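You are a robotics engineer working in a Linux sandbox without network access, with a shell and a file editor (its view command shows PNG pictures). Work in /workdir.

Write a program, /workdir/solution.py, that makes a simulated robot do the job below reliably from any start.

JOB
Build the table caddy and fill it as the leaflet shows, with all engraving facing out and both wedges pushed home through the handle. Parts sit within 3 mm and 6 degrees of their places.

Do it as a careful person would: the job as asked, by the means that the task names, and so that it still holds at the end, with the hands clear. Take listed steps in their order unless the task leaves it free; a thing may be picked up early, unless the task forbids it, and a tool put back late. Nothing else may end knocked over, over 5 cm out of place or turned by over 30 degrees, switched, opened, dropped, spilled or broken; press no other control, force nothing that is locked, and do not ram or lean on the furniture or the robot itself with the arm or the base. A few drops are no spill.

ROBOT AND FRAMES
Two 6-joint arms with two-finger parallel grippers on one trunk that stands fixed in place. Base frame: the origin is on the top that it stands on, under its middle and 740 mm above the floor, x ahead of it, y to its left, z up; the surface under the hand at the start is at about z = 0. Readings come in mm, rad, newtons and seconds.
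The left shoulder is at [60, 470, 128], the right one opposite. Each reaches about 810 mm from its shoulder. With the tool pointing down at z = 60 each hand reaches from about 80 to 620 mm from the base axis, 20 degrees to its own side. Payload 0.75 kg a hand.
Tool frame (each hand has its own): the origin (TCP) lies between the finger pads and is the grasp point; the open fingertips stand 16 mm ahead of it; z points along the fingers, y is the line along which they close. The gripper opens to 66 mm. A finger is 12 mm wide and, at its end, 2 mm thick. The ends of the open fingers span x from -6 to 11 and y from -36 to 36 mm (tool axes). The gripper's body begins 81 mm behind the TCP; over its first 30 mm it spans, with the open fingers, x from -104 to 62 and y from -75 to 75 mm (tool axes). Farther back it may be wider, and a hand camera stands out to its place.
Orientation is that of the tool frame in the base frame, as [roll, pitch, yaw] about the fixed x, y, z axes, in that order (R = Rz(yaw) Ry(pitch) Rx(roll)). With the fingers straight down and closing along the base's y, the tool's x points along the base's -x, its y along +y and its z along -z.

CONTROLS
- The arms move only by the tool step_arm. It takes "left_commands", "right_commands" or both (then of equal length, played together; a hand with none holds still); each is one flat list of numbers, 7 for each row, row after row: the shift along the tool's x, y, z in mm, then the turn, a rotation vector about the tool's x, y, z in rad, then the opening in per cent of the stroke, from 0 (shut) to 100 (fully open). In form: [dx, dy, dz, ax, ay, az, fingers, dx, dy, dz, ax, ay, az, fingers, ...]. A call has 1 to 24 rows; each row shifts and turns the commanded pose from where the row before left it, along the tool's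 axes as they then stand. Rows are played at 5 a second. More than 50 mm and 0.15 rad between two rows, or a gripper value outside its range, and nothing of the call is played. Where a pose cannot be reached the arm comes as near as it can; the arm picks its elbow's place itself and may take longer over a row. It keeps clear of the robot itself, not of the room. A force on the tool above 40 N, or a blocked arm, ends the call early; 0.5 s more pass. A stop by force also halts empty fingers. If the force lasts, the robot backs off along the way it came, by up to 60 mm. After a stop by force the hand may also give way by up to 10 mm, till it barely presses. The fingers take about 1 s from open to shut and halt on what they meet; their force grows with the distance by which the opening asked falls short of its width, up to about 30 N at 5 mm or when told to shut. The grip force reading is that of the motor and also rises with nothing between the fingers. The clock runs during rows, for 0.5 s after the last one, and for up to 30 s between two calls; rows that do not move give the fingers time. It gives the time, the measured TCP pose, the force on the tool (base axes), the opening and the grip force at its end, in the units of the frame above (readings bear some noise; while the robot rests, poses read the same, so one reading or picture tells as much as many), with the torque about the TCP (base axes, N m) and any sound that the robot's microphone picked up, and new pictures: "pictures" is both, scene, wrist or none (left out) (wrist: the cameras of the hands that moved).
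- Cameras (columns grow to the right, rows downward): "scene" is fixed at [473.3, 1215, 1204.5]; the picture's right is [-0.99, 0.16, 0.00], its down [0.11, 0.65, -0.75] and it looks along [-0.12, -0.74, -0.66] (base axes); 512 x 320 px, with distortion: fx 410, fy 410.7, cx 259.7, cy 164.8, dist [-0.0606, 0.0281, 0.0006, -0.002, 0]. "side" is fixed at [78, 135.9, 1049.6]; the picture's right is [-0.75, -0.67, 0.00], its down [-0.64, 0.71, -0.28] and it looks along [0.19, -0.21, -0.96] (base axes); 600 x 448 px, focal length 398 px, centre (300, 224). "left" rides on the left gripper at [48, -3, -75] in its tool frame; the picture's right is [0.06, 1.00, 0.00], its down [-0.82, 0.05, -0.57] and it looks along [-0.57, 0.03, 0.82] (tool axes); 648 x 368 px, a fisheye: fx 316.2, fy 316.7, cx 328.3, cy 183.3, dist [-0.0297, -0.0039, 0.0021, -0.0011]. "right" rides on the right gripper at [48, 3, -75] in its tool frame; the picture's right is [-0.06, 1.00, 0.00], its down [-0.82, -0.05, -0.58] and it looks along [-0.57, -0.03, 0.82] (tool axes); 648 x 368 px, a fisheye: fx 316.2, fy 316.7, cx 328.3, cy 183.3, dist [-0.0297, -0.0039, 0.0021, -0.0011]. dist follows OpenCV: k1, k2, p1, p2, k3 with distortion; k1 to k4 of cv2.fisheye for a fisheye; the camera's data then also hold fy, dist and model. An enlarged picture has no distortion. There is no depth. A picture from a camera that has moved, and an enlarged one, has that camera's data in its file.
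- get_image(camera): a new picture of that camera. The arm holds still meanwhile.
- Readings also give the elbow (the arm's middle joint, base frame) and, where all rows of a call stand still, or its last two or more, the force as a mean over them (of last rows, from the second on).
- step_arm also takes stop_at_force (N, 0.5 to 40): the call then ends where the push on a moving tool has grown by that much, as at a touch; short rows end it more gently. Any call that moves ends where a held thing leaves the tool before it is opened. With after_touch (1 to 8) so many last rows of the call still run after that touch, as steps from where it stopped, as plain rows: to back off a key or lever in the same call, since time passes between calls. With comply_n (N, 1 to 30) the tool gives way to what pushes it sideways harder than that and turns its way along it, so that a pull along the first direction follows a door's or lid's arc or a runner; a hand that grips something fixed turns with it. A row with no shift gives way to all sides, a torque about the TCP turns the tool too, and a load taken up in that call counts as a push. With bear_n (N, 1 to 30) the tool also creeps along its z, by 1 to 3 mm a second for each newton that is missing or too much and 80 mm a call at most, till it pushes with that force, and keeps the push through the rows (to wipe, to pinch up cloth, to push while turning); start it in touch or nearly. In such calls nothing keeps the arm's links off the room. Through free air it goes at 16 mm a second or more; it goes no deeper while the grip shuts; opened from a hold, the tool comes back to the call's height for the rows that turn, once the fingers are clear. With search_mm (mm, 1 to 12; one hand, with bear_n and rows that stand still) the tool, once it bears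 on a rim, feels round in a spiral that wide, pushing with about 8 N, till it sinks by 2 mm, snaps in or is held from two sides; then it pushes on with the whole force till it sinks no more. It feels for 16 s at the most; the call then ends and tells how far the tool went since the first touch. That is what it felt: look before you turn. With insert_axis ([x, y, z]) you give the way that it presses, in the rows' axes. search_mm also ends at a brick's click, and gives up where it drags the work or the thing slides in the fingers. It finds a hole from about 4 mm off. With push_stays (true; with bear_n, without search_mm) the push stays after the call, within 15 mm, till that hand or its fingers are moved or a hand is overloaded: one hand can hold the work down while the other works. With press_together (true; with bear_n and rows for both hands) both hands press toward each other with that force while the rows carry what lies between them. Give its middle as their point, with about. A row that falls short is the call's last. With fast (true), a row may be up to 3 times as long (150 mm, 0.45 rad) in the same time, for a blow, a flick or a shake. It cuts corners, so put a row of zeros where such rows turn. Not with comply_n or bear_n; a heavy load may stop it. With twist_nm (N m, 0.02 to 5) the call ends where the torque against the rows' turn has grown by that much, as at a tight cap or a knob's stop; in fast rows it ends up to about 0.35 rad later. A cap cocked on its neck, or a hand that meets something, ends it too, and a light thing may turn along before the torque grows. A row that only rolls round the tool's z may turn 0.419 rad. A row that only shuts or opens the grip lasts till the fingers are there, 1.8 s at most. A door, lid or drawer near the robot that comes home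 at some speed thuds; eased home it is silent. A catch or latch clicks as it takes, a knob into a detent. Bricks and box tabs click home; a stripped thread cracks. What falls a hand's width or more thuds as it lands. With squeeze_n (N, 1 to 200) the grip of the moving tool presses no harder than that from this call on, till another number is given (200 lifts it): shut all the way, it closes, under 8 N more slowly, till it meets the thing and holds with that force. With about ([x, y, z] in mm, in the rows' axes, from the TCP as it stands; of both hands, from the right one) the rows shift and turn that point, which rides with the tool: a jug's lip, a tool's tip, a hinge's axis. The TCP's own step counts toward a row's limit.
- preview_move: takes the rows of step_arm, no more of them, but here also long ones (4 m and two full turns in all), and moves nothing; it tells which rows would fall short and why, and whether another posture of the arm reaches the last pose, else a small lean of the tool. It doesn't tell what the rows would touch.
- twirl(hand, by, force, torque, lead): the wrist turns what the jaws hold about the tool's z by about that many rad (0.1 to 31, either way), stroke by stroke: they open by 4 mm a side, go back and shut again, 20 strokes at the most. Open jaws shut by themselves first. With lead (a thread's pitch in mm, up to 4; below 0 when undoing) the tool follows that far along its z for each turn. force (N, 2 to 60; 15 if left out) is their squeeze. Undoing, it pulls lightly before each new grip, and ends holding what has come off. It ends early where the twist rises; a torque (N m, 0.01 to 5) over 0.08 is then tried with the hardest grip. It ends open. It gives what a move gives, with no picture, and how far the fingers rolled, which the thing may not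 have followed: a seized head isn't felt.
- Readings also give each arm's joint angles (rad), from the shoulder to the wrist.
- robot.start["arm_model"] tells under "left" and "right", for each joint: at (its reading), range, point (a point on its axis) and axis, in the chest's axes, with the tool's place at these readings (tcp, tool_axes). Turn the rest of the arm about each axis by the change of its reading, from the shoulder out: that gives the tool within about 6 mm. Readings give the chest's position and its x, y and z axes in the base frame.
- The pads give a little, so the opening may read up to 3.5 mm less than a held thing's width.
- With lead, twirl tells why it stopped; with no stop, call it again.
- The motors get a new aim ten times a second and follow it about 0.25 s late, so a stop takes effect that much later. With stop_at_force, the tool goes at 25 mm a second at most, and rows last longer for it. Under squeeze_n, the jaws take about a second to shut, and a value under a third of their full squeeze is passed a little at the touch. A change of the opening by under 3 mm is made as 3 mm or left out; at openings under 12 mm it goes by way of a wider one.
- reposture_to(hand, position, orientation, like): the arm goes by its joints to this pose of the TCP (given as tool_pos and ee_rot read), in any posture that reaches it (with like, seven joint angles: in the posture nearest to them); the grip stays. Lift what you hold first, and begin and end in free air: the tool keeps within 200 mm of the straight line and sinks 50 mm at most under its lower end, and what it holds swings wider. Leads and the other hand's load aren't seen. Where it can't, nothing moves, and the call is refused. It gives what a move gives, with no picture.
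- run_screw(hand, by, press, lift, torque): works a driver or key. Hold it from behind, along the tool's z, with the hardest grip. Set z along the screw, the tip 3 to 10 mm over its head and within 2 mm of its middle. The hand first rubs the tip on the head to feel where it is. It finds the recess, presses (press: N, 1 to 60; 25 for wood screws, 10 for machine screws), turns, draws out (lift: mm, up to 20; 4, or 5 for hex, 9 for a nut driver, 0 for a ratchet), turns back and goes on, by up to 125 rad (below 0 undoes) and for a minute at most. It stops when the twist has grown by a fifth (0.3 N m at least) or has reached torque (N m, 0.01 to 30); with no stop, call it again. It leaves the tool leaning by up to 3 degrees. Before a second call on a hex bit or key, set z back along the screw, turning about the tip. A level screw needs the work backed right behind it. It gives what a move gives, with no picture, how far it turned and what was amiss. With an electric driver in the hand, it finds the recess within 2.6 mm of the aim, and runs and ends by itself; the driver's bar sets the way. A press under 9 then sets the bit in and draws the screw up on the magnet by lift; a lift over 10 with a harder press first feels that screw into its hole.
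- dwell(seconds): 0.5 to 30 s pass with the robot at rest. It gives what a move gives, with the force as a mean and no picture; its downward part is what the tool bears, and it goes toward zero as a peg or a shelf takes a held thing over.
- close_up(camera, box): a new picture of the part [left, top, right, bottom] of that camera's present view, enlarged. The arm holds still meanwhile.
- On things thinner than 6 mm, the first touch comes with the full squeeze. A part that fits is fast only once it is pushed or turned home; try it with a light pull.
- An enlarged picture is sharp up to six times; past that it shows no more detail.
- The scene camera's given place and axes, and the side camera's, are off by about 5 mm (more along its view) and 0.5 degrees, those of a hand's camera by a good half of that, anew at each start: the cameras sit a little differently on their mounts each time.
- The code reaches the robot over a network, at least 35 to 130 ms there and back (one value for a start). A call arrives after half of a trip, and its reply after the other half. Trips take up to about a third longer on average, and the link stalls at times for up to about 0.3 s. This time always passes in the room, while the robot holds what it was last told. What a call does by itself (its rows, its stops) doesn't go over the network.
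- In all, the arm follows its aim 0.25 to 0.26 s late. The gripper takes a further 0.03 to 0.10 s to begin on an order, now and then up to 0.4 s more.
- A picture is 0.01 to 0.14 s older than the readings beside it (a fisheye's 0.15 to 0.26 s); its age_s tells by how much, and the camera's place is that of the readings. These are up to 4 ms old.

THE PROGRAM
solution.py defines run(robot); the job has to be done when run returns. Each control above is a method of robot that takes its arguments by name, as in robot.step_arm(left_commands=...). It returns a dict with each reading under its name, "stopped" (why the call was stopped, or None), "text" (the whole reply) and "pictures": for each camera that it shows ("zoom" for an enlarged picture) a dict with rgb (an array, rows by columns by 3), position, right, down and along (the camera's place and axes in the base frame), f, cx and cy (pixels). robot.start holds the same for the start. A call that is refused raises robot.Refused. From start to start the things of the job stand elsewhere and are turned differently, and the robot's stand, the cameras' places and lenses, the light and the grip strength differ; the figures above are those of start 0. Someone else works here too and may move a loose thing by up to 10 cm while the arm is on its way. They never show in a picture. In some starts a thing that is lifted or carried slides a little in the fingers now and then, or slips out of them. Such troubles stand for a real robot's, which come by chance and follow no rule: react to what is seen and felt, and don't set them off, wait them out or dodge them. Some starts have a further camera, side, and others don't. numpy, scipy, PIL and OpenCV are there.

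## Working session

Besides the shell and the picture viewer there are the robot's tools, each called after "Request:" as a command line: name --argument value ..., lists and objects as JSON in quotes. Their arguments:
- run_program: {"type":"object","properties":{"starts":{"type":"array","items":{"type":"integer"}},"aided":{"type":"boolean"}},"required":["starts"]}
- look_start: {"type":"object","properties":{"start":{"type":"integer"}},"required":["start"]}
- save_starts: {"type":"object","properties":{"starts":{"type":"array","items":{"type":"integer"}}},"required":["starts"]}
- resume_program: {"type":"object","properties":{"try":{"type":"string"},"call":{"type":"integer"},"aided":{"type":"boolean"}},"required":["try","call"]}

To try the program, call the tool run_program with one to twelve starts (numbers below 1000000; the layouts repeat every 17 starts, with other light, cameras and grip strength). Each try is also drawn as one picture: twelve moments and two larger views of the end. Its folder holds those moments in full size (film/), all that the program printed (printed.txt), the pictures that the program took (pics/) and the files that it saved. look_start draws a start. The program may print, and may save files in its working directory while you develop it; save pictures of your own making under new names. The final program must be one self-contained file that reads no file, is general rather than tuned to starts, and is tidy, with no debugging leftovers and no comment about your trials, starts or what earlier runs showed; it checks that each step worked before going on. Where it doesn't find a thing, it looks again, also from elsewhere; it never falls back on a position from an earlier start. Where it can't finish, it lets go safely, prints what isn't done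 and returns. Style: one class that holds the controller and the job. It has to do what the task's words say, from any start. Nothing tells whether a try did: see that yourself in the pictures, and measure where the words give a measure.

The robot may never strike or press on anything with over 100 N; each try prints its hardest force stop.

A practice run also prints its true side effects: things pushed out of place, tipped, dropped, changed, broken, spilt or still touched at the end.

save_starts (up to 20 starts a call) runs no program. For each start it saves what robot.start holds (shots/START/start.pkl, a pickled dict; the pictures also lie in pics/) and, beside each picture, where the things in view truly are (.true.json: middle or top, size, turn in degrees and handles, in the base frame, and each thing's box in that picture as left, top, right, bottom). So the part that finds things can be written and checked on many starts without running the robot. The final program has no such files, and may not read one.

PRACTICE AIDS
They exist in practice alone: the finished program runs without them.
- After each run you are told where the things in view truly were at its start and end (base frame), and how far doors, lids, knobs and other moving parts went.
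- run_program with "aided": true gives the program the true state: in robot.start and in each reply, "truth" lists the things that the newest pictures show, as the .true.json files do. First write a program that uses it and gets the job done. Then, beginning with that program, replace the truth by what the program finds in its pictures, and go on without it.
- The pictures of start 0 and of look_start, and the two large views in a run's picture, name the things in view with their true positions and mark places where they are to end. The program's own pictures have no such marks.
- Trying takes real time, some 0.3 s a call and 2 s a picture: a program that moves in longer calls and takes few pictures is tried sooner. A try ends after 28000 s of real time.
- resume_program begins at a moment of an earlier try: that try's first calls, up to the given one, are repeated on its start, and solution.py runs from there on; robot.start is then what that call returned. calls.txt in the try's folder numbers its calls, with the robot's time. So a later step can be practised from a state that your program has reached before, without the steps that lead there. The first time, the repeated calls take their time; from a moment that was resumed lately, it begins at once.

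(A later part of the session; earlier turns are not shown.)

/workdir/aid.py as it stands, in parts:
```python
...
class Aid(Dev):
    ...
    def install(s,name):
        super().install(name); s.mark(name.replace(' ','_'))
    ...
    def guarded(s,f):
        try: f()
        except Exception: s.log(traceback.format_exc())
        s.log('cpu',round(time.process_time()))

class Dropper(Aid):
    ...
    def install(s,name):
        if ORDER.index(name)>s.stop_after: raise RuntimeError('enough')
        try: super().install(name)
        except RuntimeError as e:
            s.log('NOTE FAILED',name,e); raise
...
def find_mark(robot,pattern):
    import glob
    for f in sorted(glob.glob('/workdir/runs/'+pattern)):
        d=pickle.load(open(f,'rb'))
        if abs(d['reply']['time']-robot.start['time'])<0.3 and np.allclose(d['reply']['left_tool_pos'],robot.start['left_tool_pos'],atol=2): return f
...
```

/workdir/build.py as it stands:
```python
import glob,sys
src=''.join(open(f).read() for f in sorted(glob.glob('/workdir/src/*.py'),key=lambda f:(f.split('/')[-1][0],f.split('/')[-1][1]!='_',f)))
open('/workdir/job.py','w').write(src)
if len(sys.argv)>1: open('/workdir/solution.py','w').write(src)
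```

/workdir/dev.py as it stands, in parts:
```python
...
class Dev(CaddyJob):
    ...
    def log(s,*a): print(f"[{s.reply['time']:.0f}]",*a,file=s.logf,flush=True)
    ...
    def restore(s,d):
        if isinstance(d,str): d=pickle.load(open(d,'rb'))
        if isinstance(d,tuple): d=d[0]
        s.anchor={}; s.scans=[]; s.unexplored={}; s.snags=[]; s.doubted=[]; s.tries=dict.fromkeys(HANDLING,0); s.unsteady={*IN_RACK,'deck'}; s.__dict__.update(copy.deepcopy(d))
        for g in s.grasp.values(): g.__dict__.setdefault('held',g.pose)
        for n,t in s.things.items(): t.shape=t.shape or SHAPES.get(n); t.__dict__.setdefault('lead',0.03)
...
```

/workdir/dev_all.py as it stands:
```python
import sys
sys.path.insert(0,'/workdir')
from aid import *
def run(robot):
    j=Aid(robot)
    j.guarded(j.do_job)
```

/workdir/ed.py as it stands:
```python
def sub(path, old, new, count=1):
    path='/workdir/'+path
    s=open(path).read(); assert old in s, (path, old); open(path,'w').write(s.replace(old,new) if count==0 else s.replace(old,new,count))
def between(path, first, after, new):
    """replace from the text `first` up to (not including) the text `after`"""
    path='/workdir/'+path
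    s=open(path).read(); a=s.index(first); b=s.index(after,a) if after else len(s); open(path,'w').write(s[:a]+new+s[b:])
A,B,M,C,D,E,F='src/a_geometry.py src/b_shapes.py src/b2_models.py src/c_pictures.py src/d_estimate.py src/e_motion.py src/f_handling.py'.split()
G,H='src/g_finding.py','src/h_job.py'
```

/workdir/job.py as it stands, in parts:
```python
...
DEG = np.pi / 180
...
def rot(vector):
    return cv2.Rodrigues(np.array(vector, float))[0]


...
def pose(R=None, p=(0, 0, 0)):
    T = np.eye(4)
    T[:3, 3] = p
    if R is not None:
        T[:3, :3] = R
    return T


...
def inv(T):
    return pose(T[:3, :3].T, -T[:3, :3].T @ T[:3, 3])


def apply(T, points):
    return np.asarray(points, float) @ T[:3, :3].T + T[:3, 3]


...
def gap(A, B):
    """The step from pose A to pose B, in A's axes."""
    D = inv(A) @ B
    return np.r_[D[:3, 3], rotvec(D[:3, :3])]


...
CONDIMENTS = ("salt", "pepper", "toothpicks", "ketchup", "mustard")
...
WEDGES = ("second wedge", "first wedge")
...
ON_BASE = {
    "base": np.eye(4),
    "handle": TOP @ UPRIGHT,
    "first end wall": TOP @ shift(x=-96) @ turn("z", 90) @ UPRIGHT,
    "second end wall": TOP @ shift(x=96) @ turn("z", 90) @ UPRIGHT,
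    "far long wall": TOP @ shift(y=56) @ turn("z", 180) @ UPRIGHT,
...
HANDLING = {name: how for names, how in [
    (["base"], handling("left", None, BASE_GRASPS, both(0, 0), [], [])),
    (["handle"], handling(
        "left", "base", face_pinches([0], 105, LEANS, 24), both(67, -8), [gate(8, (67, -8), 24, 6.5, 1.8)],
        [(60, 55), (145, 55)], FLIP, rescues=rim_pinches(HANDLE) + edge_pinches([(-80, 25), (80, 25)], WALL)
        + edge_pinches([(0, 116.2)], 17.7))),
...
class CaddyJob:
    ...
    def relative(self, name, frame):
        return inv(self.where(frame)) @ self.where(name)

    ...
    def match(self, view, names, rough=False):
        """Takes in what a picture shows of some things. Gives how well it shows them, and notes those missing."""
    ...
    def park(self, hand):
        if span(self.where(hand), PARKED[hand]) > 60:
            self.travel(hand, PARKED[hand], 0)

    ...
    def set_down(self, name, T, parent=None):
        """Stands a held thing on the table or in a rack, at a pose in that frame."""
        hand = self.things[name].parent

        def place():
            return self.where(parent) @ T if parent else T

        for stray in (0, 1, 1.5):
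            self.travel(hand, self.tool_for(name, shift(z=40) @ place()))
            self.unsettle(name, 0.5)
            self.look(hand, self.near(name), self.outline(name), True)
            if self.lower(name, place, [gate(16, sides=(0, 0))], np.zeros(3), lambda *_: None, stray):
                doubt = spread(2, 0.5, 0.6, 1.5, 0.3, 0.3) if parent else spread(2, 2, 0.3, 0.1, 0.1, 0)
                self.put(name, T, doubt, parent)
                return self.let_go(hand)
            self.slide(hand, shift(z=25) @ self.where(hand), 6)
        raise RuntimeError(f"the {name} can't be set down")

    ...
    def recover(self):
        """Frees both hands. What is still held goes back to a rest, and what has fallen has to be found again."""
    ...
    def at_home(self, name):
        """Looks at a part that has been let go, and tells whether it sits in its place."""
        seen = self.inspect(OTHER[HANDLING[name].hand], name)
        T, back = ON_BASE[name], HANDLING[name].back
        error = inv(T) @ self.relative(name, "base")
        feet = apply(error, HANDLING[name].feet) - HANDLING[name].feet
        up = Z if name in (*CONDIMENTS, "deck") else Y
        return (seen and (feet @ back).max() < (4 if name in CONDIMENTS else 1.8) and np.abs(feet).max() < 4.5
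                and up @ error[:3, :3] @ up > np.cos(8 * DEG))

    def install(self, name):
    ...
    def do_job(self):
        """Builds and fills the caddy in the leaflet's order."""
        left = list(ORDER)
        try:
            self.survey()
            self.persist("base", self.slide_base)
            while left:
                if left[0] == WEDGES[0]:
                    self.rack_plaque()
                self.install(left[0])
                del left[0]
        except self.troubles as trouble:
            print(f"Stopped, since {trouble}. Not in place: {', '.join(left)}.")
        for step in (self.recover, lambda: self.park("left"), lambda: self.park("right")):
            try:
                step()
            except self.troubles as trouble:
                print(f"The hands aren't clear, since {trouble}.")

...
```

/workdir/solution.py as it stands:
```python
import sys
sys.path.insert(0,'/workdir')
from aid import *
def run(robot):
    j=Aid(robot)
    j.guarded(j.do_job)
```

```bash
cd /workdir && L=runs/067_start140/log.txt; grep -v "   run \|  miss" $L | awk -F'[][]' '$2>=1350 && $2<=1500' | cut -c1-220; sed -n 1,114p src/b2_models.py | sed -n 1,45p
```

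```text
[1350] watch right [175, 45, 320] True got 165 47 300
[1350] fit 207 left rough {'handle': (0.74, 10), 'second wedge': (1.0, 14), 'deck': (0.85, 83)} 0.25s
[1350] fit 208 right rough {'handle': (0.99, 102), 'second wedge': (0.79, 21), 'deck': (0.98, 270)} 0.25s
[1354] watch right [150, 35, 320] True got 153 31 306
[1354] fit 209 left  {'handle': (0.74, 10), 'second wedge': (1.0, 14), 'deck': (0.84, 81)} 0.09s
[1354] fit 210 right  {'base': (1.0, 79), 'handle': (0.96, 102), 'second wedge': (0.8, 22), 'deck': (0.95, 292)} 0.14s
[1356] fit 211 left rough {'handle': (0.67, 11), 'second wedge': (1.0, 14), 'deck': (0.91, 83)} 0.25s
[1356] fit 212 right rough {'base': (1.0, 78), 'handle': (0.98, 100), 'second wedge': (0.78, 24), 'deck': (0.95, 291)} 0.33s
[1356] SINK second wedge 0.6363407220072349 True [ 0.2 -1.5  0.3  0.3 -1.3 -0.1] F [-1.4, 5.2, 0.2] base [217.  15. 180.]
[1359] fit 213 left rough {'handle': (0.74, 10), 'second wedge': (1.0, 14), 'deck': (0.9, 82)} 0.28s
[1359] fit 214 right rough {'base': (0.94, 77), 'handle': (0.44, 100), 'second wedge': (0.78, 22), 'deck': (0.95, 290)} 0.29s
[1359] fit 214 right rough {'base': (0.94, 78), 'handle': (0.98, 101), 'second wedge': (0.79, 23), 'deck': (0.95, 289)} 0.21s
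[1359] SINK second wedge 0 True [-0.2 -0.5 -0.3 -0.  -0.2 -0.9] F [-1.8, 6.1, 1.2] base [218.  14. 180.]
[1367] watch right [175, 45, 320] True got 157 45 325
[1367] fit 215 right rough {'base': (0.8, 130), 'handle': (0.93, 107), 'second wedge': (0.82, 24), 'deck': (0.98, 355)} 0.33s
[1370] watch right [150, 35, 320] True got 158 37 301
[1370] fit 216 right  {'base': (1.0, 70), 'handle': (0.96, 104), 'second wedge': (0.81, 23), 'deck': (0.97, 341)} 0.19s
[1370] second wedge vs place [ 0.4 -0.2 -0.5 -0.1 -0.3  1.3]
[1370] HOME second wedge
[1370] MARK second_wedge call 724
[1379] realign left 0.1 False
[1384] watch left [-26, 42, 285, 0] True got -27 43 276
[1384] fit 217 left rough {'first wedge': (0.83, 24)} 0.11s
[1384] CHECK first wedge 30 True [ 448.5 -106.5   23.2] n [-1.    0.01  0.  ]
[1388] watch left [-71, 18, 285, 0] True got -75 16 295
[1388] fit 218 left rough {'base': (1.0, 86), 'handle': (0.91, 66), 'second wedge': (1.0, 14), 'deck': (0.91, 353)} 0.22s
[1388] CHECK base 0 True [217.6  15.8   5.4] n [ 0.01 -0.    1.  ]
[1388] GRASP none left first wedge 0 0.0s
[1388] GRASP left first wedge 2.7 w 5.6 at [-7. 24.  0.] skew [0. 0. 0.] q [-47.  55.  48. -40.  49.  63.] [-58.   8. 117. -57.  27.  77.] z [-0.01 -0.71 -0.71] [-0.01 -0.7  -0.71] 0.0s
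[1388] GRASP left first wedge 2.7 w 5.6 at [-7. 24.  0.] skew [0. 0. 0.] q [-47.  55.  48. -40.  49.  63.] [-58.   8. 117. -57.  27.  77.] z [-0.01 -0.71 -0.71] [-0.01 -0.7  -0.71] 0.0s
[1388] approach left first wedge [449. -97.  31.] z [-0.01 -0.71 -0.71] y [ 1.   -0.01 -0.  ]
[1392] fit 219 left rough {'first wedge': (1.0, 24)} 0.03s
[1402] fit 220 left rough {'first wedge': (0.63, 24)} 0.03s
[1406] SEIZED left first wedge opening 4.3
[1407] MARK held_first_wedge call 741
[1421] watch right [175, 45, 320] True got 145 43 308
[1421] fit 221 left rough {'first wedge': (0.86, 14), 'deck': (0.98, 195)} 0.28s
[1421] fit 222 right rough {'base': (0.93, 236), 'handle': (0.98, 107), 'first end wall': (1.0, 19), 'first wedge': (0.81, 49), 'second wedge': (0.84, 24), 'deck': (0.93, 556)} 0.40s
[1424] watch right [150, 35, 320] True got 145 39 312
[1424] fit 223 left  {'first wedge': (0.86, 14), 'deck': (0.97, 195)} 0.11s
[1424] fit 224 right  {'base': (0.84, 223), 'handle': (0.97, 103), 'first wedge': (0.81, 47), 'second wedge': (0.84, 24), 'deck': (0.98, 397)} 0.15s
[1439] fit 225 left  {'first wedge': (1.0, 14), 'deck': (0.98, 142)} 0.10s
[1439] fit 226 right  {'base': (0.84, 223), 'handle': (0.96, 103), 'first wedge': (1.0, 19), 'second wedge': (0.79, 24), 'deck': (0.97, 374)} 0.11s
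[1456] fit 227 left  {'first wedge': (1.0, 14), 'deck': (0.98, 144)} 0.10s
[1456] fit 228 right  {'base': (0.84, 222), 'handle': (0.97, 103), 'first wedge': (1.0, 19), 'second wedge': (0.88, 24), 'deck': (0.97, 373)} 0.16s
[1474] fit 229 left  {'first wedge': (1.0, 14), 'deck': (0.98, 146)} 0.09s
[1474] fit 230 right  {'base': (0.85, 222), 'handle': (0.97, 103), 'first wedge': (1.0, 19), 'second wedge': (0.88, 24), 'deck': (0.98, 376)} 0.13s
[1479] fit 231 left rough {'first wedge': (1.0, 14), 'deck': (0.98, 141)} 0.26s
[1479] fit 232 right rough {'base': (1.0, 143), 'handle': (0.02, 103), 'first wedge': (1.0, 18), 'second wedge': (0.87, 22), 'deck': (0.97, 362)} 0.35s
[1479] fit 232 right rough {'base': (1.0, 143), 'handle': (0.99, 101), 'first wedge': (1.0, 19), 'second wedge': (0.78, 22), 'deck': (0.97, 366)} 0.26s
[1479] ENTER first wedge 20 -0.0 False [ 1.1  0.1 -1.4  0.4  0.3 -1.8] F [-3.4, 7.5, 2.0]
[1483] fit 233 left  {'first wedge': (1.0, 15), 'deck': (0.98, 147)} 0.10s
[1483] fit 234 right  {'base': (0.99, 143), 'handle': (0.2, 103), 'first wedge': (0.98, 21), 'second wedge': (0.81, 24), 'deck': (0.97, 369)} 0.15s
[1483] fit 234 right rough {'base': (0.99, 143), 'handle': (0.97, 103), 'first wedge': (1.0, 19), 'second wedge': (0.8, 22), 'deck': (0.97, 368)} 0.36s
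[1487] fit 235 left rough {'first wedge': (1.0, 15), 'deck': (0.93, 164)} 0.26s
[1487] fit 236 right rough {'base': (0.99, 143), 'handle': (0.16, 103), 'first wedge': (0.94, 13), 'second wedge': (0.85, 22), 'deck': (0.97, 355)} 0.36s
[1487] fit 236 right rough {'base': (1.0, 143), 'handle': (0.99, 101), 'first wedge': (0.95, 17), 'second wedge': (0.81, 24), 'deck': (0.97, 356)} 0.25s
[1487] ENTER first wedge 20 0.0 True [-0.5 -3.3 -0.8 -0.5 -3.4 -0.8] F [-2.4, 4.9, -1.3]
[1490] fit 237 left rough {'first wedge': (1.0, 15), 'deck': (0.92, 136)} 0.28s
[1490] fit 238 right rough {'base': (1.0, 143), 'handle': (0.99, 101), 'first wedge': (0.81, 12), 'second wedge': (0.81, 24), 'deck': (0.97, 349)} 0.36s
[1490] SINK first wedge 14 True [-0.1 -0.7 -0.5  0.1 -0.7 -0.6] F [-2.2, 4.6, -1.5] base [219.  12. 178.]
[1494] fit 239 left rough {'first wedge': (1.0, 15), 'second wedge': (1.0, 12), 'deck': (0.98, 85)} 0.24s
[1494] fit 240 right rough {'base': (0.98, 143), 'handle': (0.96, 100), 'first wedge': (0.82, 22), 'second wedge': (0.81, 24), 'deck': (0.97, 333)} 0.26s
[1494] SINK first wedge 0 True [ 0.1 -0.3 -0.4  0.2 -0.3 -0.5] F [-2.8, 8.0, 1.9] base [219.  12. 178.]
def turned(*profile):
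    """A round thing standing on its origin, from (radius, bottom, top) sections. It is searched for from its x."""
    height = profile[-1][2]
    radius, levels = profile[0][0], np.linspace(0.1, 0.85, 4) * profile[0][2]
    solids = [column(*section) for section in profile]
    return Record(flat=False, profile=profile, radius=radius, middle=np.array([0, 0, height / 2]), solids=solids,
                  points=np.vstack([s.points for s in solids]), thick=0.0,
                  covered=np.vstack([lattice([0], [-0.6 * radius, 0.6 * radius], levels), [(0.7 * radius, 0, 4)] * 2]),
                  beside=np.vstack([lattice([0], [-radius - 8, radius + 8], levels), (radius + 2, 0, -7)]))


def round_edges(shape, eye):
    """The outline of a round thing as the eye sees it, in the form of plate_edges."""
    bearing, away = np.arctan2(eye[1], eye[0]), np.hypot(eye[0], eye[1])
    edges = []
    for (radius, bottom, top), kind in zip(shape.profile, (BODY, CAP)):
        half = np.arccos(min(radius / away, 1))
        for angle in (bearing - half, bearing + half) if half > 0.5 else ():
            out = np.array([np.cos(angle), np.sin(angle), 0])
            edges += [(*radius * out + z * Z, *Z, *out, kind) for z in np.arange(bottom + 4, top - 2, 2.5)]
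        rim, z, end = (radius - 0.6, bottom + 0.7, -Z) if kind == BODY else (radius - 0.1, top - 1, Z)
        for angle in np.arange(47) * 2 * np.pi / 47:
            out = np.array([np.cos(angle), np.sin(angle), 0])
            if (eye - z * Z) @ end > 0 or eye @ out > max(radius + 4, away / 2.2):
                edges.append((*rim * out + z * Z, *np.cross(Z, out), *out + end, kind))
    edges = np.reshape(edges, (-1, 10))
    return edges[:, :3], edges[:, 3:6], edges[:, 6:9], edges[:, 9].astype(int)


def fixture(solids, covered=(), beside=()):
    """A thing to keep off. It is found by the points that it covers, and those just beside it."""
    return Record(flat=False, profile=None, solids=solids, middle=np.zeros(3), covered=np.array(covered),
                  beside=np.array(beside))


BOTTLE = turned((21, 0, 102), (18, 104, 121.5), (6, 121.5, 146))
SHAKER = turned((17, 0, 72), (16, 72, 85), (11, 85, 88))
SHAKER_CAP = Record(profile=SHAKER.profile, covered=lattice([-6, 6], [-8, 0, 8], [86]),
                    beside=lattice([0], [-6, 6], [25, 45]))
DISPENSER = turned((12.6, 0, 72), (13.3, 72, 86.5))
SHAPES = {
    "base": BASE, "handle": HANDLE, "first end wall": END_WALL, "second end wall": END_WALL,
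    "far long wall": LONG_WALL, "near long wall": LONG_WALL, "deck": DECK,
    "first wedge": WEDGE, "second wedge": WEDGE, "plaque": PLAQUE,
    "salt": SHAKER, "pepper": SHAKER, "toothpicks": DISPENSER, "ketchup": BOTTLE, "mustard": BOTTLE,
```

```bash
cd /workdir && cat dev.py | head -90; ls runs/067_start140 | head -50
```

```text
import sys,os,pickle,time,traceback,copy
sys.path.insert(0,'/workdir')
from job import *
import job
np.set_printoptions(precision=2,suppress=True,linewidth=170)
def deg(g): return np.r_[g[:3],np.degrees(g[3:])]
def xyz(T): return np.r_[T[:3,3],Rotation.from_matrix(T[:3,:3]).as_euler('xyz',degrees=True)]
class Spy:
    def __init__(s,r): s.r=r; s.start=r.start; s.Refused=r.Refused; s.calls=0; s.last=None
    def __getattr__(s,n):
        def call(**k): s.calls+=1; s.last=getattr(s.r,n)(**k); return s.last
        return call
class Dev(CaddyJob):
    def __init__(s,robot,resume=None):
        robot=Spy(robot); s.n=0; s.logf=open('log.txt','w'); os.makedirs('views',exist_ok=True)
        if resume:
            s.restore(resume); s.robot=robot; s.troubles=(RuntimeError,ValueError,robot.Refused); robot.calls=getattr(s,'calls',0); s.take(robot.start)
        else: super().__init__(robot)
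    def accept(s,f): s.state,s.cov=f.state,f.cov
    def log(s,*a): print(f"[{s.reply['time']:.0f}]",*a,file=s.logf,flush=True)
    def memory(s):
        if s.robot is not None: s.calls=s.robot.calls
        d={k:v for k,v in s.__dict__.items() if k not in('robot','logf','views','scans','troubles')}
        d['reply']={k:v for k,v in s.reply.items() if k!='pictures'}
        d['things']={n:Record(**{**t.__dict__,'shape':None if t.shape is SHAPES.get(n) else t.shape}) for n,t in s.things.items()}
        return d
    def restore(s,d):
        if isinstance(d,str): d=pickle.load(open(d,'rb'))
        if isinstance(d,tuple): d=d[0]
        s.anchor={}; s.scans=[]; s.unexplored={}; s.snags=[]; s.doubted=[]; s.tries=dict.fromkeys(HANDLING,0); s.unsteady={*IN_RACK,'deck'}; s.__dict__.update(copy.deepcopy(d))
        for g in s.grasp.values(): g.__dict__.setdefault('held',g.pose)
        for n,t in s.things.items(): t.shape=t.shape or SHAPES.get(n); t.__dict__.setdefault('lead',0.03)
    def mark(s,tag):
        s.calls=s.robot.calls
        pickle.dump(s.memory(),open(f'mark_{tag}.pkl','wb')); s.log('MARK',tag,'call',s.calls)
    def take(s,reply):
        super().take(reply)
        if reply.get('stopped') or 'short' in reply.get('text',''): s.log('STOP',reply['stopped'],[l for l in reply['text'].split('\n') if not l.startswith(('left_','right_','chest','time'))])
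    def snap(s,hand,points=None):
        v=super().snap(hand,points); s.n+=1; v.n=s.n
        pic=list(s.robot.last['pictures'].values())[0]
        pickle.dump((s.memory(),pic,hand),open(f'views/{s.n:03d}.pkl','wb')); return v
    def fit(s,view,names,rough=False):
        t=time.process_time(); f=super().fit(view,names,rough)
        s.log('fit',view.n,view.hand,'rough' if rough else '',{n:(round(float(v),2),f.count[n]) for n,v in f.share.items()},f'{time.process_time()-t:.2f}s')
        if s.robot is not None: cv2.imwrite(f'views/{view.n:03d}.jpg',s.draw(view,names,f.state))
        return f
    def draw(s,view,names,state=None,scale=1):
        state=s.state if state is None else state
        im=np.ascontiguousarray(view.rgb[...,::-1].clip(0,255).astype(np.uint8))
        if scale!=1: im=cv2.resize(im,None,fx=scale,fy=scale,interpolation=cv2.INTER_CUBIC)
        cam=s.where(view.hand+' camera',state)
        for n,(P,T,N,K) in s.visible_edges(view,names,state).items():
            p=(project(view,apply(inv(cam)@s.where(n,state),P))+0.5)*scale-0.5
            for q,k in zip(p,K): cv2.circle(im,tuple(np.round(q*16).astype(int).tolist()),12,[(0,0,255),(255,0,255),(0,255,0),(255,255,0),(255,128,0)][k],-1,cv2.LINE_AA,4)
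        cv2.putText(im,f'{view.n} {view.hand} t{s.reply["time"]:.0f}',(3,14),0,0.5,(0,255,255),1)
        return im
    def calib(s):
        for h in HANDS:
            e=s.state[s.slots[h]]; s.log(h,'off',np.degrees(e[:6]),'flex',np.degrees(e[7:11]),'mount',deg(s.state[s.slots[h+' camera']]),'+-',np.sqrt(np.diag(s.cov)[s.slots[h+' camera']])[:3],'play',deg(s.state[s.slots[h+' play']]))
def load(run,n):
    """offline: the job's memory and the view as they were at picture n"""
    d,pic,hand=pickle.load(open(f'/workdir/runs/{run}/views/{n:03d}.pkl','rb'))
    j=Dev.__new__(Dev); j.restore(d); j.robot=None; j.logf=sys.stdout
    v=make_view(pic,hand); v.n=n; return j,v
calls.txt
film
film.png
log.txt
mark_based.pkl
mark_deck.pkl
mark_far_long_wall.pkl
mark_first_end_wall.pkl
mark_first_wedge.pkl
mark_handle.pkl
mark_held_deck.pkl
mark_held_far_long_wall.pkl
mark_held_first_end_wall.pkl
mark_held_first_wedge.pkl
mark_held_handle.pkl
mark_held_ketchup.pkl
mark_held_mustard.pkl
mark_held_near_long_wall.pkl
mark_held_pepper.pkl
mark_held_plaque.pkl
mark_held_salt.pkl
mark_held_second_end_wall.pkl
mark_held_second_wedge.pkl
mark_held_toothpicks.pkl
mark_ketchup.pkl
mark_mustard.pkl
mark_near_long_wall.pkl
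mark_pepper.pkl
mark_plaque.pkl
mark_salt.pkl
mark_second_end_wall.pkl
mark_second_wedge.pkl
mark_surveyed.pkl
mark_toothpicks.pkl
mark_trouble549.pkl
pics
printed.txt
solution.py
views
```

```bash
cd /workdir && grep -n "WEDGE = " -A3 src/b_shapes.py; grep -n "HANDLE = " -A6 src/b_shapes.py; python3 - <<'E'
from dev import *
import glob,json
print(open(glob.glob('shots/0/pics/*.true.json')[0]).read()[:500])
for d in sorted(glob.glob('runs/06[1347]_start*')):
    out=[]
    for m in ('second_wedge','first_wedge','salt','pepper','toothpicks','mustard','plaque'):
        f=f'{d}/mark_{m}.pkl'
        if not os.path.exists(f): continue
        j=Dev.__new__(Dev); j.restore(f)
        s=''
        for w in WEDGES:
            if j.things[w].parent=='base': s+=f"{gap(ON_BASE[w],j.relative(w,'base'))[0]:5.1f}"
        h=inv(ON_BASE['handle'])@j.relative('handle','base')
        s+=f" h{apply(h,[0,63,0])[2]:4.1f}"
        out.append(s)
    print(d[5:],' |'.join(out))
E
```

```text
112:WEDGE = plate([(-16, 0), (20, 0), (20, 11.5), (0, 13), (0, 32), (-16, 32)], boxes=[(-16, 0, 0, 32), (0, 20, 0, 13)])
113-
114-
101:HANDLE = plate(mirrored(tab(55, 24, 0, -8) + [(92.45, 0), (92.45, WALL), (49.9, WALL)] + arc(35.9, 109, 14, 0, 90)
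102-                        + [(35.9, 125)]),
103-               [arc(24.5, 95.8, 11.5, -90, 90, 9) + arc(-24.5, 95.8, 11.5, 90, 270, 9)]
104-               + [slot(x, 61.6, 6.1, 13.6) for x in (-24, 24)],
105-               [(-92.45, 92.45, -8, WALL), (-50, 50, WALL, 125)], (-5.5, 122.5))
106-LONG_WALL = plate(mirrored(tab(55, 24, 0, -8) + [(92.45, 0), (92.45, WALL)]), sharp=(-5.5, 999))
107-END_WALL = plate(mirrored(tab(35, 18, 0, -8) + [(58.9, 0), (58.9, WALL)] + tab(35, 14, WALL, 6)),
{"time_s": 0.0, "things": [{"name": "caddy base", "centre": [244.0, -34.0, 5.0], "size": [212.0, 132.0, 10.0], "yaw": 148.0, "tilt": 0, "foot_top_z": [0.0, 11.0], "box": [262, 208, 331, 296]}, {"name": "caddy end wall", "centre": [240.0, 245.0, 40.0], "size": [118.0, 64.0, 6.0], "yaw": -90.0, "tilt": 90, "foot_top_z": [8.0, 72.0], "box": [200, 312, 240, 352]}, {"name": "engraved caddy wall", "centre": [350.0, 245.0, 37.0], "size": [185.0, 58.0, 6.0], "yaw": -90.0, "tilt": 90, "foot_top_z": [8.0,
061_start111   1.5 h-0.9 |  0.9  0.9 h 0.3 |  0.7  0.2 h-0.1 |  0.6  0.2 h-0.2 |  0.6  0.2 h-0.3 |  0.5  0.2 h-0.3 |  0.5  0.2 h-0.2
061_start112  -0.5 h-0.1 | -0.2  1.3 h-1.1 | -0.2 -0.0 h-0.3 | -0.3 -0.2 h-0.1 | -0.4 -0.2 h-0.2 | -0.5 -0.3 h-0.1 | -0.6 -0.4 h-0.3
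061_start116   0.8 h 0.0 |  0.7  0.7 h 0.0 |  0.7  0.3 h 0.0 |  0.4 -0.1 h 0.0 |  0.2 -0.2 h-0.3 |  0.1 -0.2 h-0.3 |  0.1 -0.3 h-0.2
061_start117   1.3 h-1.0 |  1.1  0.9 h-1.9 |  0.9  0.5 h-0.5 |  0.6  0.2 h-0.4 | -0.3 -0.0 h-0.4 | -0.3 -0.1 h-0.3 | -0.2 -0.1 h-0.4
061_start118  -1.1 h 0.5
061_start119   0.5 h-0.2 |  0.7  1.0 h 0.1 |  0.6  0.7 h-0.4 |  0.6  0.4 h-0.3 |  0.5  0.4 h-0.3 |  0.5  0.4 h-0.3 |  0.5  0.3 h-0.3
063_start120   0.1 h-0.0 |  0.2  0.9 h-1.2 |  0.3  0.5 h-0.3 |  0.3  0.2 h-0.2 |  0.3  0.2 h-0.2 |  0.2  0.0 h-0.2 |  0.2  0.0 h-0.1
063_start121   0.5 h-0.5 |  0.8  1.2 h-0.3 |  0.7  0.5 h-0.2 |  0.5  0.3 h-0.2 |  0.4  0.2 h-0.2 |  0.2 -0.0 h-0.2 |  0.1 -0.1 h-0.2
063_start122   0.4 h-0.1 | -0.5  0.2 h-0.1 | -0.6 -0.2 h-0.2 | -0.8 -0.2 h-0.2 | -0.8 -0.2 h-0.2 | -0.8 -0.2 h-0.2 | -0.8 -0.2 h-0.2
063_start123   1.2 h-0.7 |  0.8  1.3 h-1.3 |  0.7  1.0 h-0.5 |  0.5  0.5 h-0.4 |  0.5  0.4 h-0.3 |  0.5  0.4 h-0.3 |  0.4  0.4 h-0.3
063_start124   0.3 h-0.1 |  0.3  0.6 h-0.9 |  0.4  0.4 h-0.2 |  0.4  0.3 h-0.2 |  0.2  0.1 h-0.2 | -0.0 -0.1 h-0.1 | -0.0 -0.1 h-0.2
063_start125  -0.1 h-0.0 | -1.1  0.5 h-0.1 | -1.3  0.3 h 0.0 | -1.3  0.2 h-0.0 | -1.4  0.1 h-0.0 | -1.5 -0.0 h-0.0 | -1.5 -0.1 h-0.1
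064_start126   0.4 h 0.1 |  0.4  0.8 h-0.6 |  0.3  0.6 h-0.3 | -0.1 -0.2 h-0.2 | -0.3 -0.4 h-0.2 | -0.3 -0.4 h-0.1 | -0.4 -0.5 h-0.1
064_start127   0.3 h-0.8 |  0.3  1.1 h-1.4 |  0.4  0.4 h-0.3 |  0.4  0.3 h-0.3 |  0.4  0.3 h-0.2 |  0.4  0.4 h-0.3 |  0.4  0.4 h-0.2
064_start128   0.9 h-0.8 |  0.9  1.0 h-1.8 |  0.8  0.5 h-0.5 |  0.8  0.5 h-0.5 |  0.7  0.5 h-0.4 |  0.7  0.5 h-0.4 |  0.7  0.5 h-0.4
064_start129   0.6 h-0.4 |  1.1  0.7 h-0.3 |  1.0  0.3 h-0.3 |  0.8  0.2 h-0.3 |  0.7  0.2 h-0.3 |  0.7  0.2 h-0.3 |  0.6  0.2 h-0.3
064_start130  -0.0 h-0.2 |  0.3  0.7 h-0.1 |  0.2  0.4 h-0.0 |  0.2  0.1 h-0.1 |  0.2  0.2 h-0.1 |  0.2  0.2 h-0.1 |  0.2  0.2 h-0.1
064_start131   0.1 h 0.1 |  0.1  0.4 h 0.2 |  0.3  0.2 h-0.0 |  0.1 -0.0 h-0.0 | -0.1 -0.1 h-0.1 | -0.2 -0.3 h-0.0 | -0.2 -0.3 h-0.0
067_start138   0.1 h 0.0 | -0.1  0.7 h-1.1 | -0.1  0.3 h-0.3 | -0.3  0.1 h-0.2 | -0.4 -0.0 h-0.2 | -0.5 -0.2 h-0.2 | -0.5 -0.2 h-0.3
067_start139  -0.2 h 0.1 | -0.1 -0.0 h-0.5 | -0.2 -0.6 h-0.3 | -0.3 -0.7 h-0.2 | -0.4 -0.6 h-0.2 | -0.4 -0.7 h-0.2 | -0.5 -0.8 h-0.6
067_start140   0.4 h-0.4 |  0.3  0.1 h-1.7 | -2.3 -0.6 h 0.1 | -2.3 -0.6 h 0.0 | -2.3 -0.5 h-0.0 | -2.2 -0.5 h-0.1 | -2.2 -0.5 h-0.1
067_start141   0.3 h 0.0 |  0.3  0.6 h-0.4 |  0.3  0.1 h 0.1 |  0.3  0.1 h 0.0 |  0.2  0.0 h 0.0 |  0.1 -0.1 h 0.0 |  0.0  0.6 h-0.0
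067_start142  -0.2 h-0.4 | -0.6 -0.4 h-0.4 | -0.6 -0.4 h-0.2 | -1.1 -1.0 h 0.0 | -1.2 -1.0 h-0.1 | -1.3 -1.1 h-0.1 | -1.3 -1.1 h-0.1
067_start143   0.7 h-0.3 | -1.2  0.8 h-0.4 | -1.4  0.5 h-0.2 | -1.6  0.4 h-0.2 | -1.6  0.4 h-0.2 | -1.6  0.4 h-0.3 | -1.7  0.4 h-0.2
```

```bash
cd /workdir && python3 - <<'E'
import glob,re,numpy as np,collections
from job import *
D=collections.defaultdict(list)
for f in glob.glob('runs/06[1347]_start*/log.txt')+glob.glob('runs/05*_start*/log.txt'):
    L=open(f).read().split('\n')
    for a,b in zip(L,L[1:]):
        m=re.match(r'\[\d+\] (.*) vs place \[(.*)\]',a)
        if m and 'HOME' in b:
            g=np.array(m[2].split(),float); n=m[1]; h=HANDLING[n]
            feet=apply(pose(rot(g[3:]*DEG),g[:3]),h.feet)-h.feet
            D[n].append(((feet@h.back).max(),np.abs(feet).max()))
for n,v in D.items():
    v=np.array(v); print(n,len(v),'back pct',np.percentile(v[:,0],[5,50,90,97,100]).round(1),'abs',np.percentile(v[:,1],[50,90,100]).round(1))
E
```

```text
handle 30 back pct [-0.5 -0.3 -0.2 -0.1 -0.1] abs [0.4 0.5 0.6]
first end wall 33 back pct [-0.3  0.1  0.3  0.4  0.6] abs [0.3 0.6 0.8]
second end wall 31 back pct [-0.1  0.1  0.3  0.4  0.4] abs [0.3 0.4 2. ]
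near long wall 30 back pct [-0.9 -0.5 -0.1  0.1  0.3] abs [0.8 1.3 1.6]
far long wall 29 back pct [-0.5 -0.3 -0.2 -0.1  0. ] abs [0.4 0.6 0.8]
deck 28 back pct [-0.1  0.   0.1  0.2  0.4] abs [0.3 0.7 0.8]
second wedge 24 back pct [-1.1 -0.2  0.4  0.9  1.3] abs [0.8 1.4 1.6]
first wedge 23 back pct [-1.1 -0.6 -0.1  0.1  0.4] abs [0.9 1.3 1.4]
salt 23 back pct [-0.1  0.2  0.4  0.5  0.5] abs [1.  1.9 2.5]
pepper 23 back pct [0.1 0.5 1.3 1.4 1.5] abs [1.3 1.7 2.4]
toothpicks 23 back pct [-2.  -1.7 -1.4 -1.  -0.7] abs [1.8 2.5 3.1]
ketchup 23 back pct [0.  0.1 0.3 0.5 0.7] abs [1.2 1.5 1.5]
mustard 23 back pct [-0.1  0.1  0.4  0.5  0.5] abs [1.2 1.7 2. ]
plaque 23 back pct [-0.2 -0.   0.1  0.2  0.2] abs [0.7 1.1 1.5]
```

```bash
cd /workdir && python3 - <<'E'
from ed import *
sub(H,'''        """Looks at a part that has been let go, and tells whether it sits in its place."""''','''        """Looks at a part that has been let go, and tells whether it sits in its place. It asks less try by try."""''')
sub(H,'''        return (seen and (feet @ back).max() < (4 if name in CONDIMENTS else 1.8) and np.abs(feet).max() < 4.5
                and up @ error[:3, :3] @ up > np.cos(8 * DEG))
''','''        limit = 4 if name in CONDIMENTS else min(1 + self.tries[name] / 5, 2.4)
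        return (seen and (feet @ back).max() < limit and np.abs(feet).max() < 4.5
                and up @ error[:3, :3] @ up > np.cos(8 * DEG))
''')
sub(H,'''                self.install(left[0])
                del left[0]
''','''                self.install(left[0])
                if left[0] == WEDGES[1]:  # Pushing one wedge home can work the other loose.
                    for name in WEDGES:
                        self.install(name)
                del left[0]
''')
sub(F,'for stray in (0, 1, 1.5):','for stray in (0, 1.5, 2.5):')
E
python3 build.py; grep -n "def go_on" -A14 aid.py; cat dev_res2.py
```

```text
134:def go_on(j,names):
135-    try:
136-        for name in names:
137-            if name==WEDGES[0] and span(j.relative('plaque','racks'),SPARE_SLOT)>30: j.rack_plaque()
138-            j.install(name)
139-    except RuntimeError as e: j.log('NOTE FAILED',e); print('failed',e)
140-    j.recover(); j.park('left'); j.park('right')
import sys,re
sys.path.insert(0,'/workdir')
from aid import *
def run(robot):
    f=find_mark(robot,'0[5-9]*/mark_*.pkl')
    j=Aid(robot,f); j.log('resumed',f)
    left=[n for n in ORDER if not (j.things[n].parent=='base' and span(j.relative(n,'base'),ON_BASE[n])<(12 if n not in CONDIMENTS else 999))]
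    left=left[:int(open('/workdir/res_n').read())]
    j.guarded(lambda: (j.recover(),go_on(j,left)))
```

```bash
cd /workdir && grep -n "MARK first_wedge" runs/067_start140/log.txt; sed -n 121,133p aid.py; cat > dev_mix.py <<'E'
import sys,re
sys.path.insert(0,'/workdir')
from aid import *
def run(robot):
    if robot.start['time']<1:
        j=Aid(robot); return j.guarded(j.do_job)
    f=find_mark(robot,'06[7-9]*/mark_*.pkl')
    j=Aid(robot,f); j.log('resumed',f)
    def f():
        for n in WEDGES: j.install(n)
        j.recover(); j.park('left'); j.park('right')
    j.guarded(f)
E
cp dev_mix.py solution.py
```

```text
932:[1505] MARK first_wedge call 799
    def install(s,name):
        if ORDER.index(name)>s.stop_after: raise RuntimeError('enough')
        try: super().install(name)
        except RuntimeError as e:
            s.log('NOTE FAILED',name,e); raise
    stop_after=99
    def rack_plaque(s):
        if s.stop_after>5: super().rack_plaque()
def find_mark(robot,pattern):
    import glob
    for f in sorted(glob.glob('/workdir/runs/'+pattern)):
        d=pickle.load(open(f,'rb'))
        if abs(d['reply']['time']-robot.start['time'])<0.3 and np.allclose(d['reply']['left_tool_pos'],robot.start['left_tool_pos'],atol=2): return f
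```

Request:
resume_program --try "067_start140" --call 799 --aided true

```text
start 140: the program ran to its end; ended at 1625 s after 55 calls; force stops 0; side effects: none; picture: runs/068_start140/film.png
truly, at the start (base frame, mm): caddy base middle [196.0, 42.0, 5.0], turned -44.0 degrees; caddy end wall middle [240.0, 245.0, 40.0], turned -90.0 degrees; engraved caddy wall middle [350.0, 245.0, 37.0], turned -90.0 degrees; caddy end wall middle [295.0, 245.0, 40.0], turned -90.0 degrees; engraved caddy wall middle [405.0, 245.0, 37.0], turned -90.0 degrees; caddy handle middle [460.0, 245.0, 75.0], turned -90.0 degrees; ketchup bottle middle [431.0, -168.0, 73.0], turned 90.0 degrees; mustard bottle middle [440.0, -569.0, 73.0], turned -69.0 degrees; salt shaker middle [469.0, -442.0, 44.0], turned 102.0 degrees; pepper shaker middle [592.0, -287.0, 44.0], turned 18.0 degrees; toothpick dispenser middle [239.0, -550.0, 44.0], turned -49.0 degrees; caddy deck middle [315.0, -290.0, 23.0], turned -90.0 degrees; caddy wedge middle [445.0, -37.0, 24.0], turned -90.0 degrees; caddy wedge middle [445.0, -102.0, 24.0], turned -90.0 degrees; menu plaque middle [445.0, 50.0, 64.0], turned -90.0 degrees; caddy leaflet middle [601.0, 1.0, 133.0], turned -94.0 degrees
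truly, at the end (base frame, mm): caddy base middle [213.0, 15.0, 5.0], turned -1.0 degrees; caddy end wall middle [309.0, 13.0, 34.0], turned -91.0 degrees; engraved caddy wall middle [211.0, -41.0, 31.0], turned -1.0 degrees; caddy end wall middle [117.0, 16.0, 34.0], turned -91.0 degrees; engraved caddy wall middle [213.0, 71.0, 31.0], turned 179.0 degrees; caddy handle middle [212.0, 15.0, 69.0], turned -1.0 degrees; ketchup bottle middle [431.0, -168.0, 73.0], turned 90.0 degrees; mustard bottle middle [440.0, -569.0, 73.0], turned -69.0 degrees; salt shaker middle [469.0, -442.0, 44.0], turned 102.0 degrees; pepper shaker middle [592.0, -287.0, 44.0], turned 18.0 degrees; toothpick dispenser middle [239.0, -550.0, 44.0], turned -49.0 degrees; caddy deck middle [213.0, 14.0, 63.0], turned 179.0 degrees; caddy wedge middle [189.0, 16.0, 82.0], turned -91.0 degrees; caddy wedge middle [236.0, 16.0, 82.0], turned -92.0 degrees; menu plaque middle [405.0, 267.0, 64.0], turned -90.0 degrees
```

```bash
cd /workdir; grep "vs place\|HOME\|NOTE\|SINK\|CHECK" runs/068_start140/log.txt | cut -c1-200; cp dev_all.py solution.py
```

```text
[1518] CHECK second wedge 30 True [195.6  15.8  81.7] n [-1.    0.04 -0.01]
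[1531] second wedge vs place [-1.7 -0.6 -0.6  0.5 -0.1  1.3]
[1531] NOTE not home second wedge
[1541] CHECK base 0 True [218.4  12.8   5.3] n [ 0.01 -0.    1.  ]
[1572] SINK second wedge 1.2590942026971352 True [-0.3 -2.1  0.9 -0.3 -1.9  0.5] F [-0.9, 3.8, 0.4] base [217.  12. 178.]
[1574] SINK second wedge 0 True [-0.4 -0.9  0.7 -0.5 -0.7  0.4] F [-2.1, 6.5, 0.8] base [218.  12. 178.]
[1588] second wedge vs place [ 0.6 -0.4 -0.1  0.5  0.   1.4]
[1588] HOME second wedge
[1602] CHECK first wedge 30 True [242.2  13.1  81.5] n [-1.    0.05  0.  ]
[1614] first wedge vs place [-0.5 -0.2 -0.2  0.5 -1.3  0.7]
[1614] HOME first wedge
```

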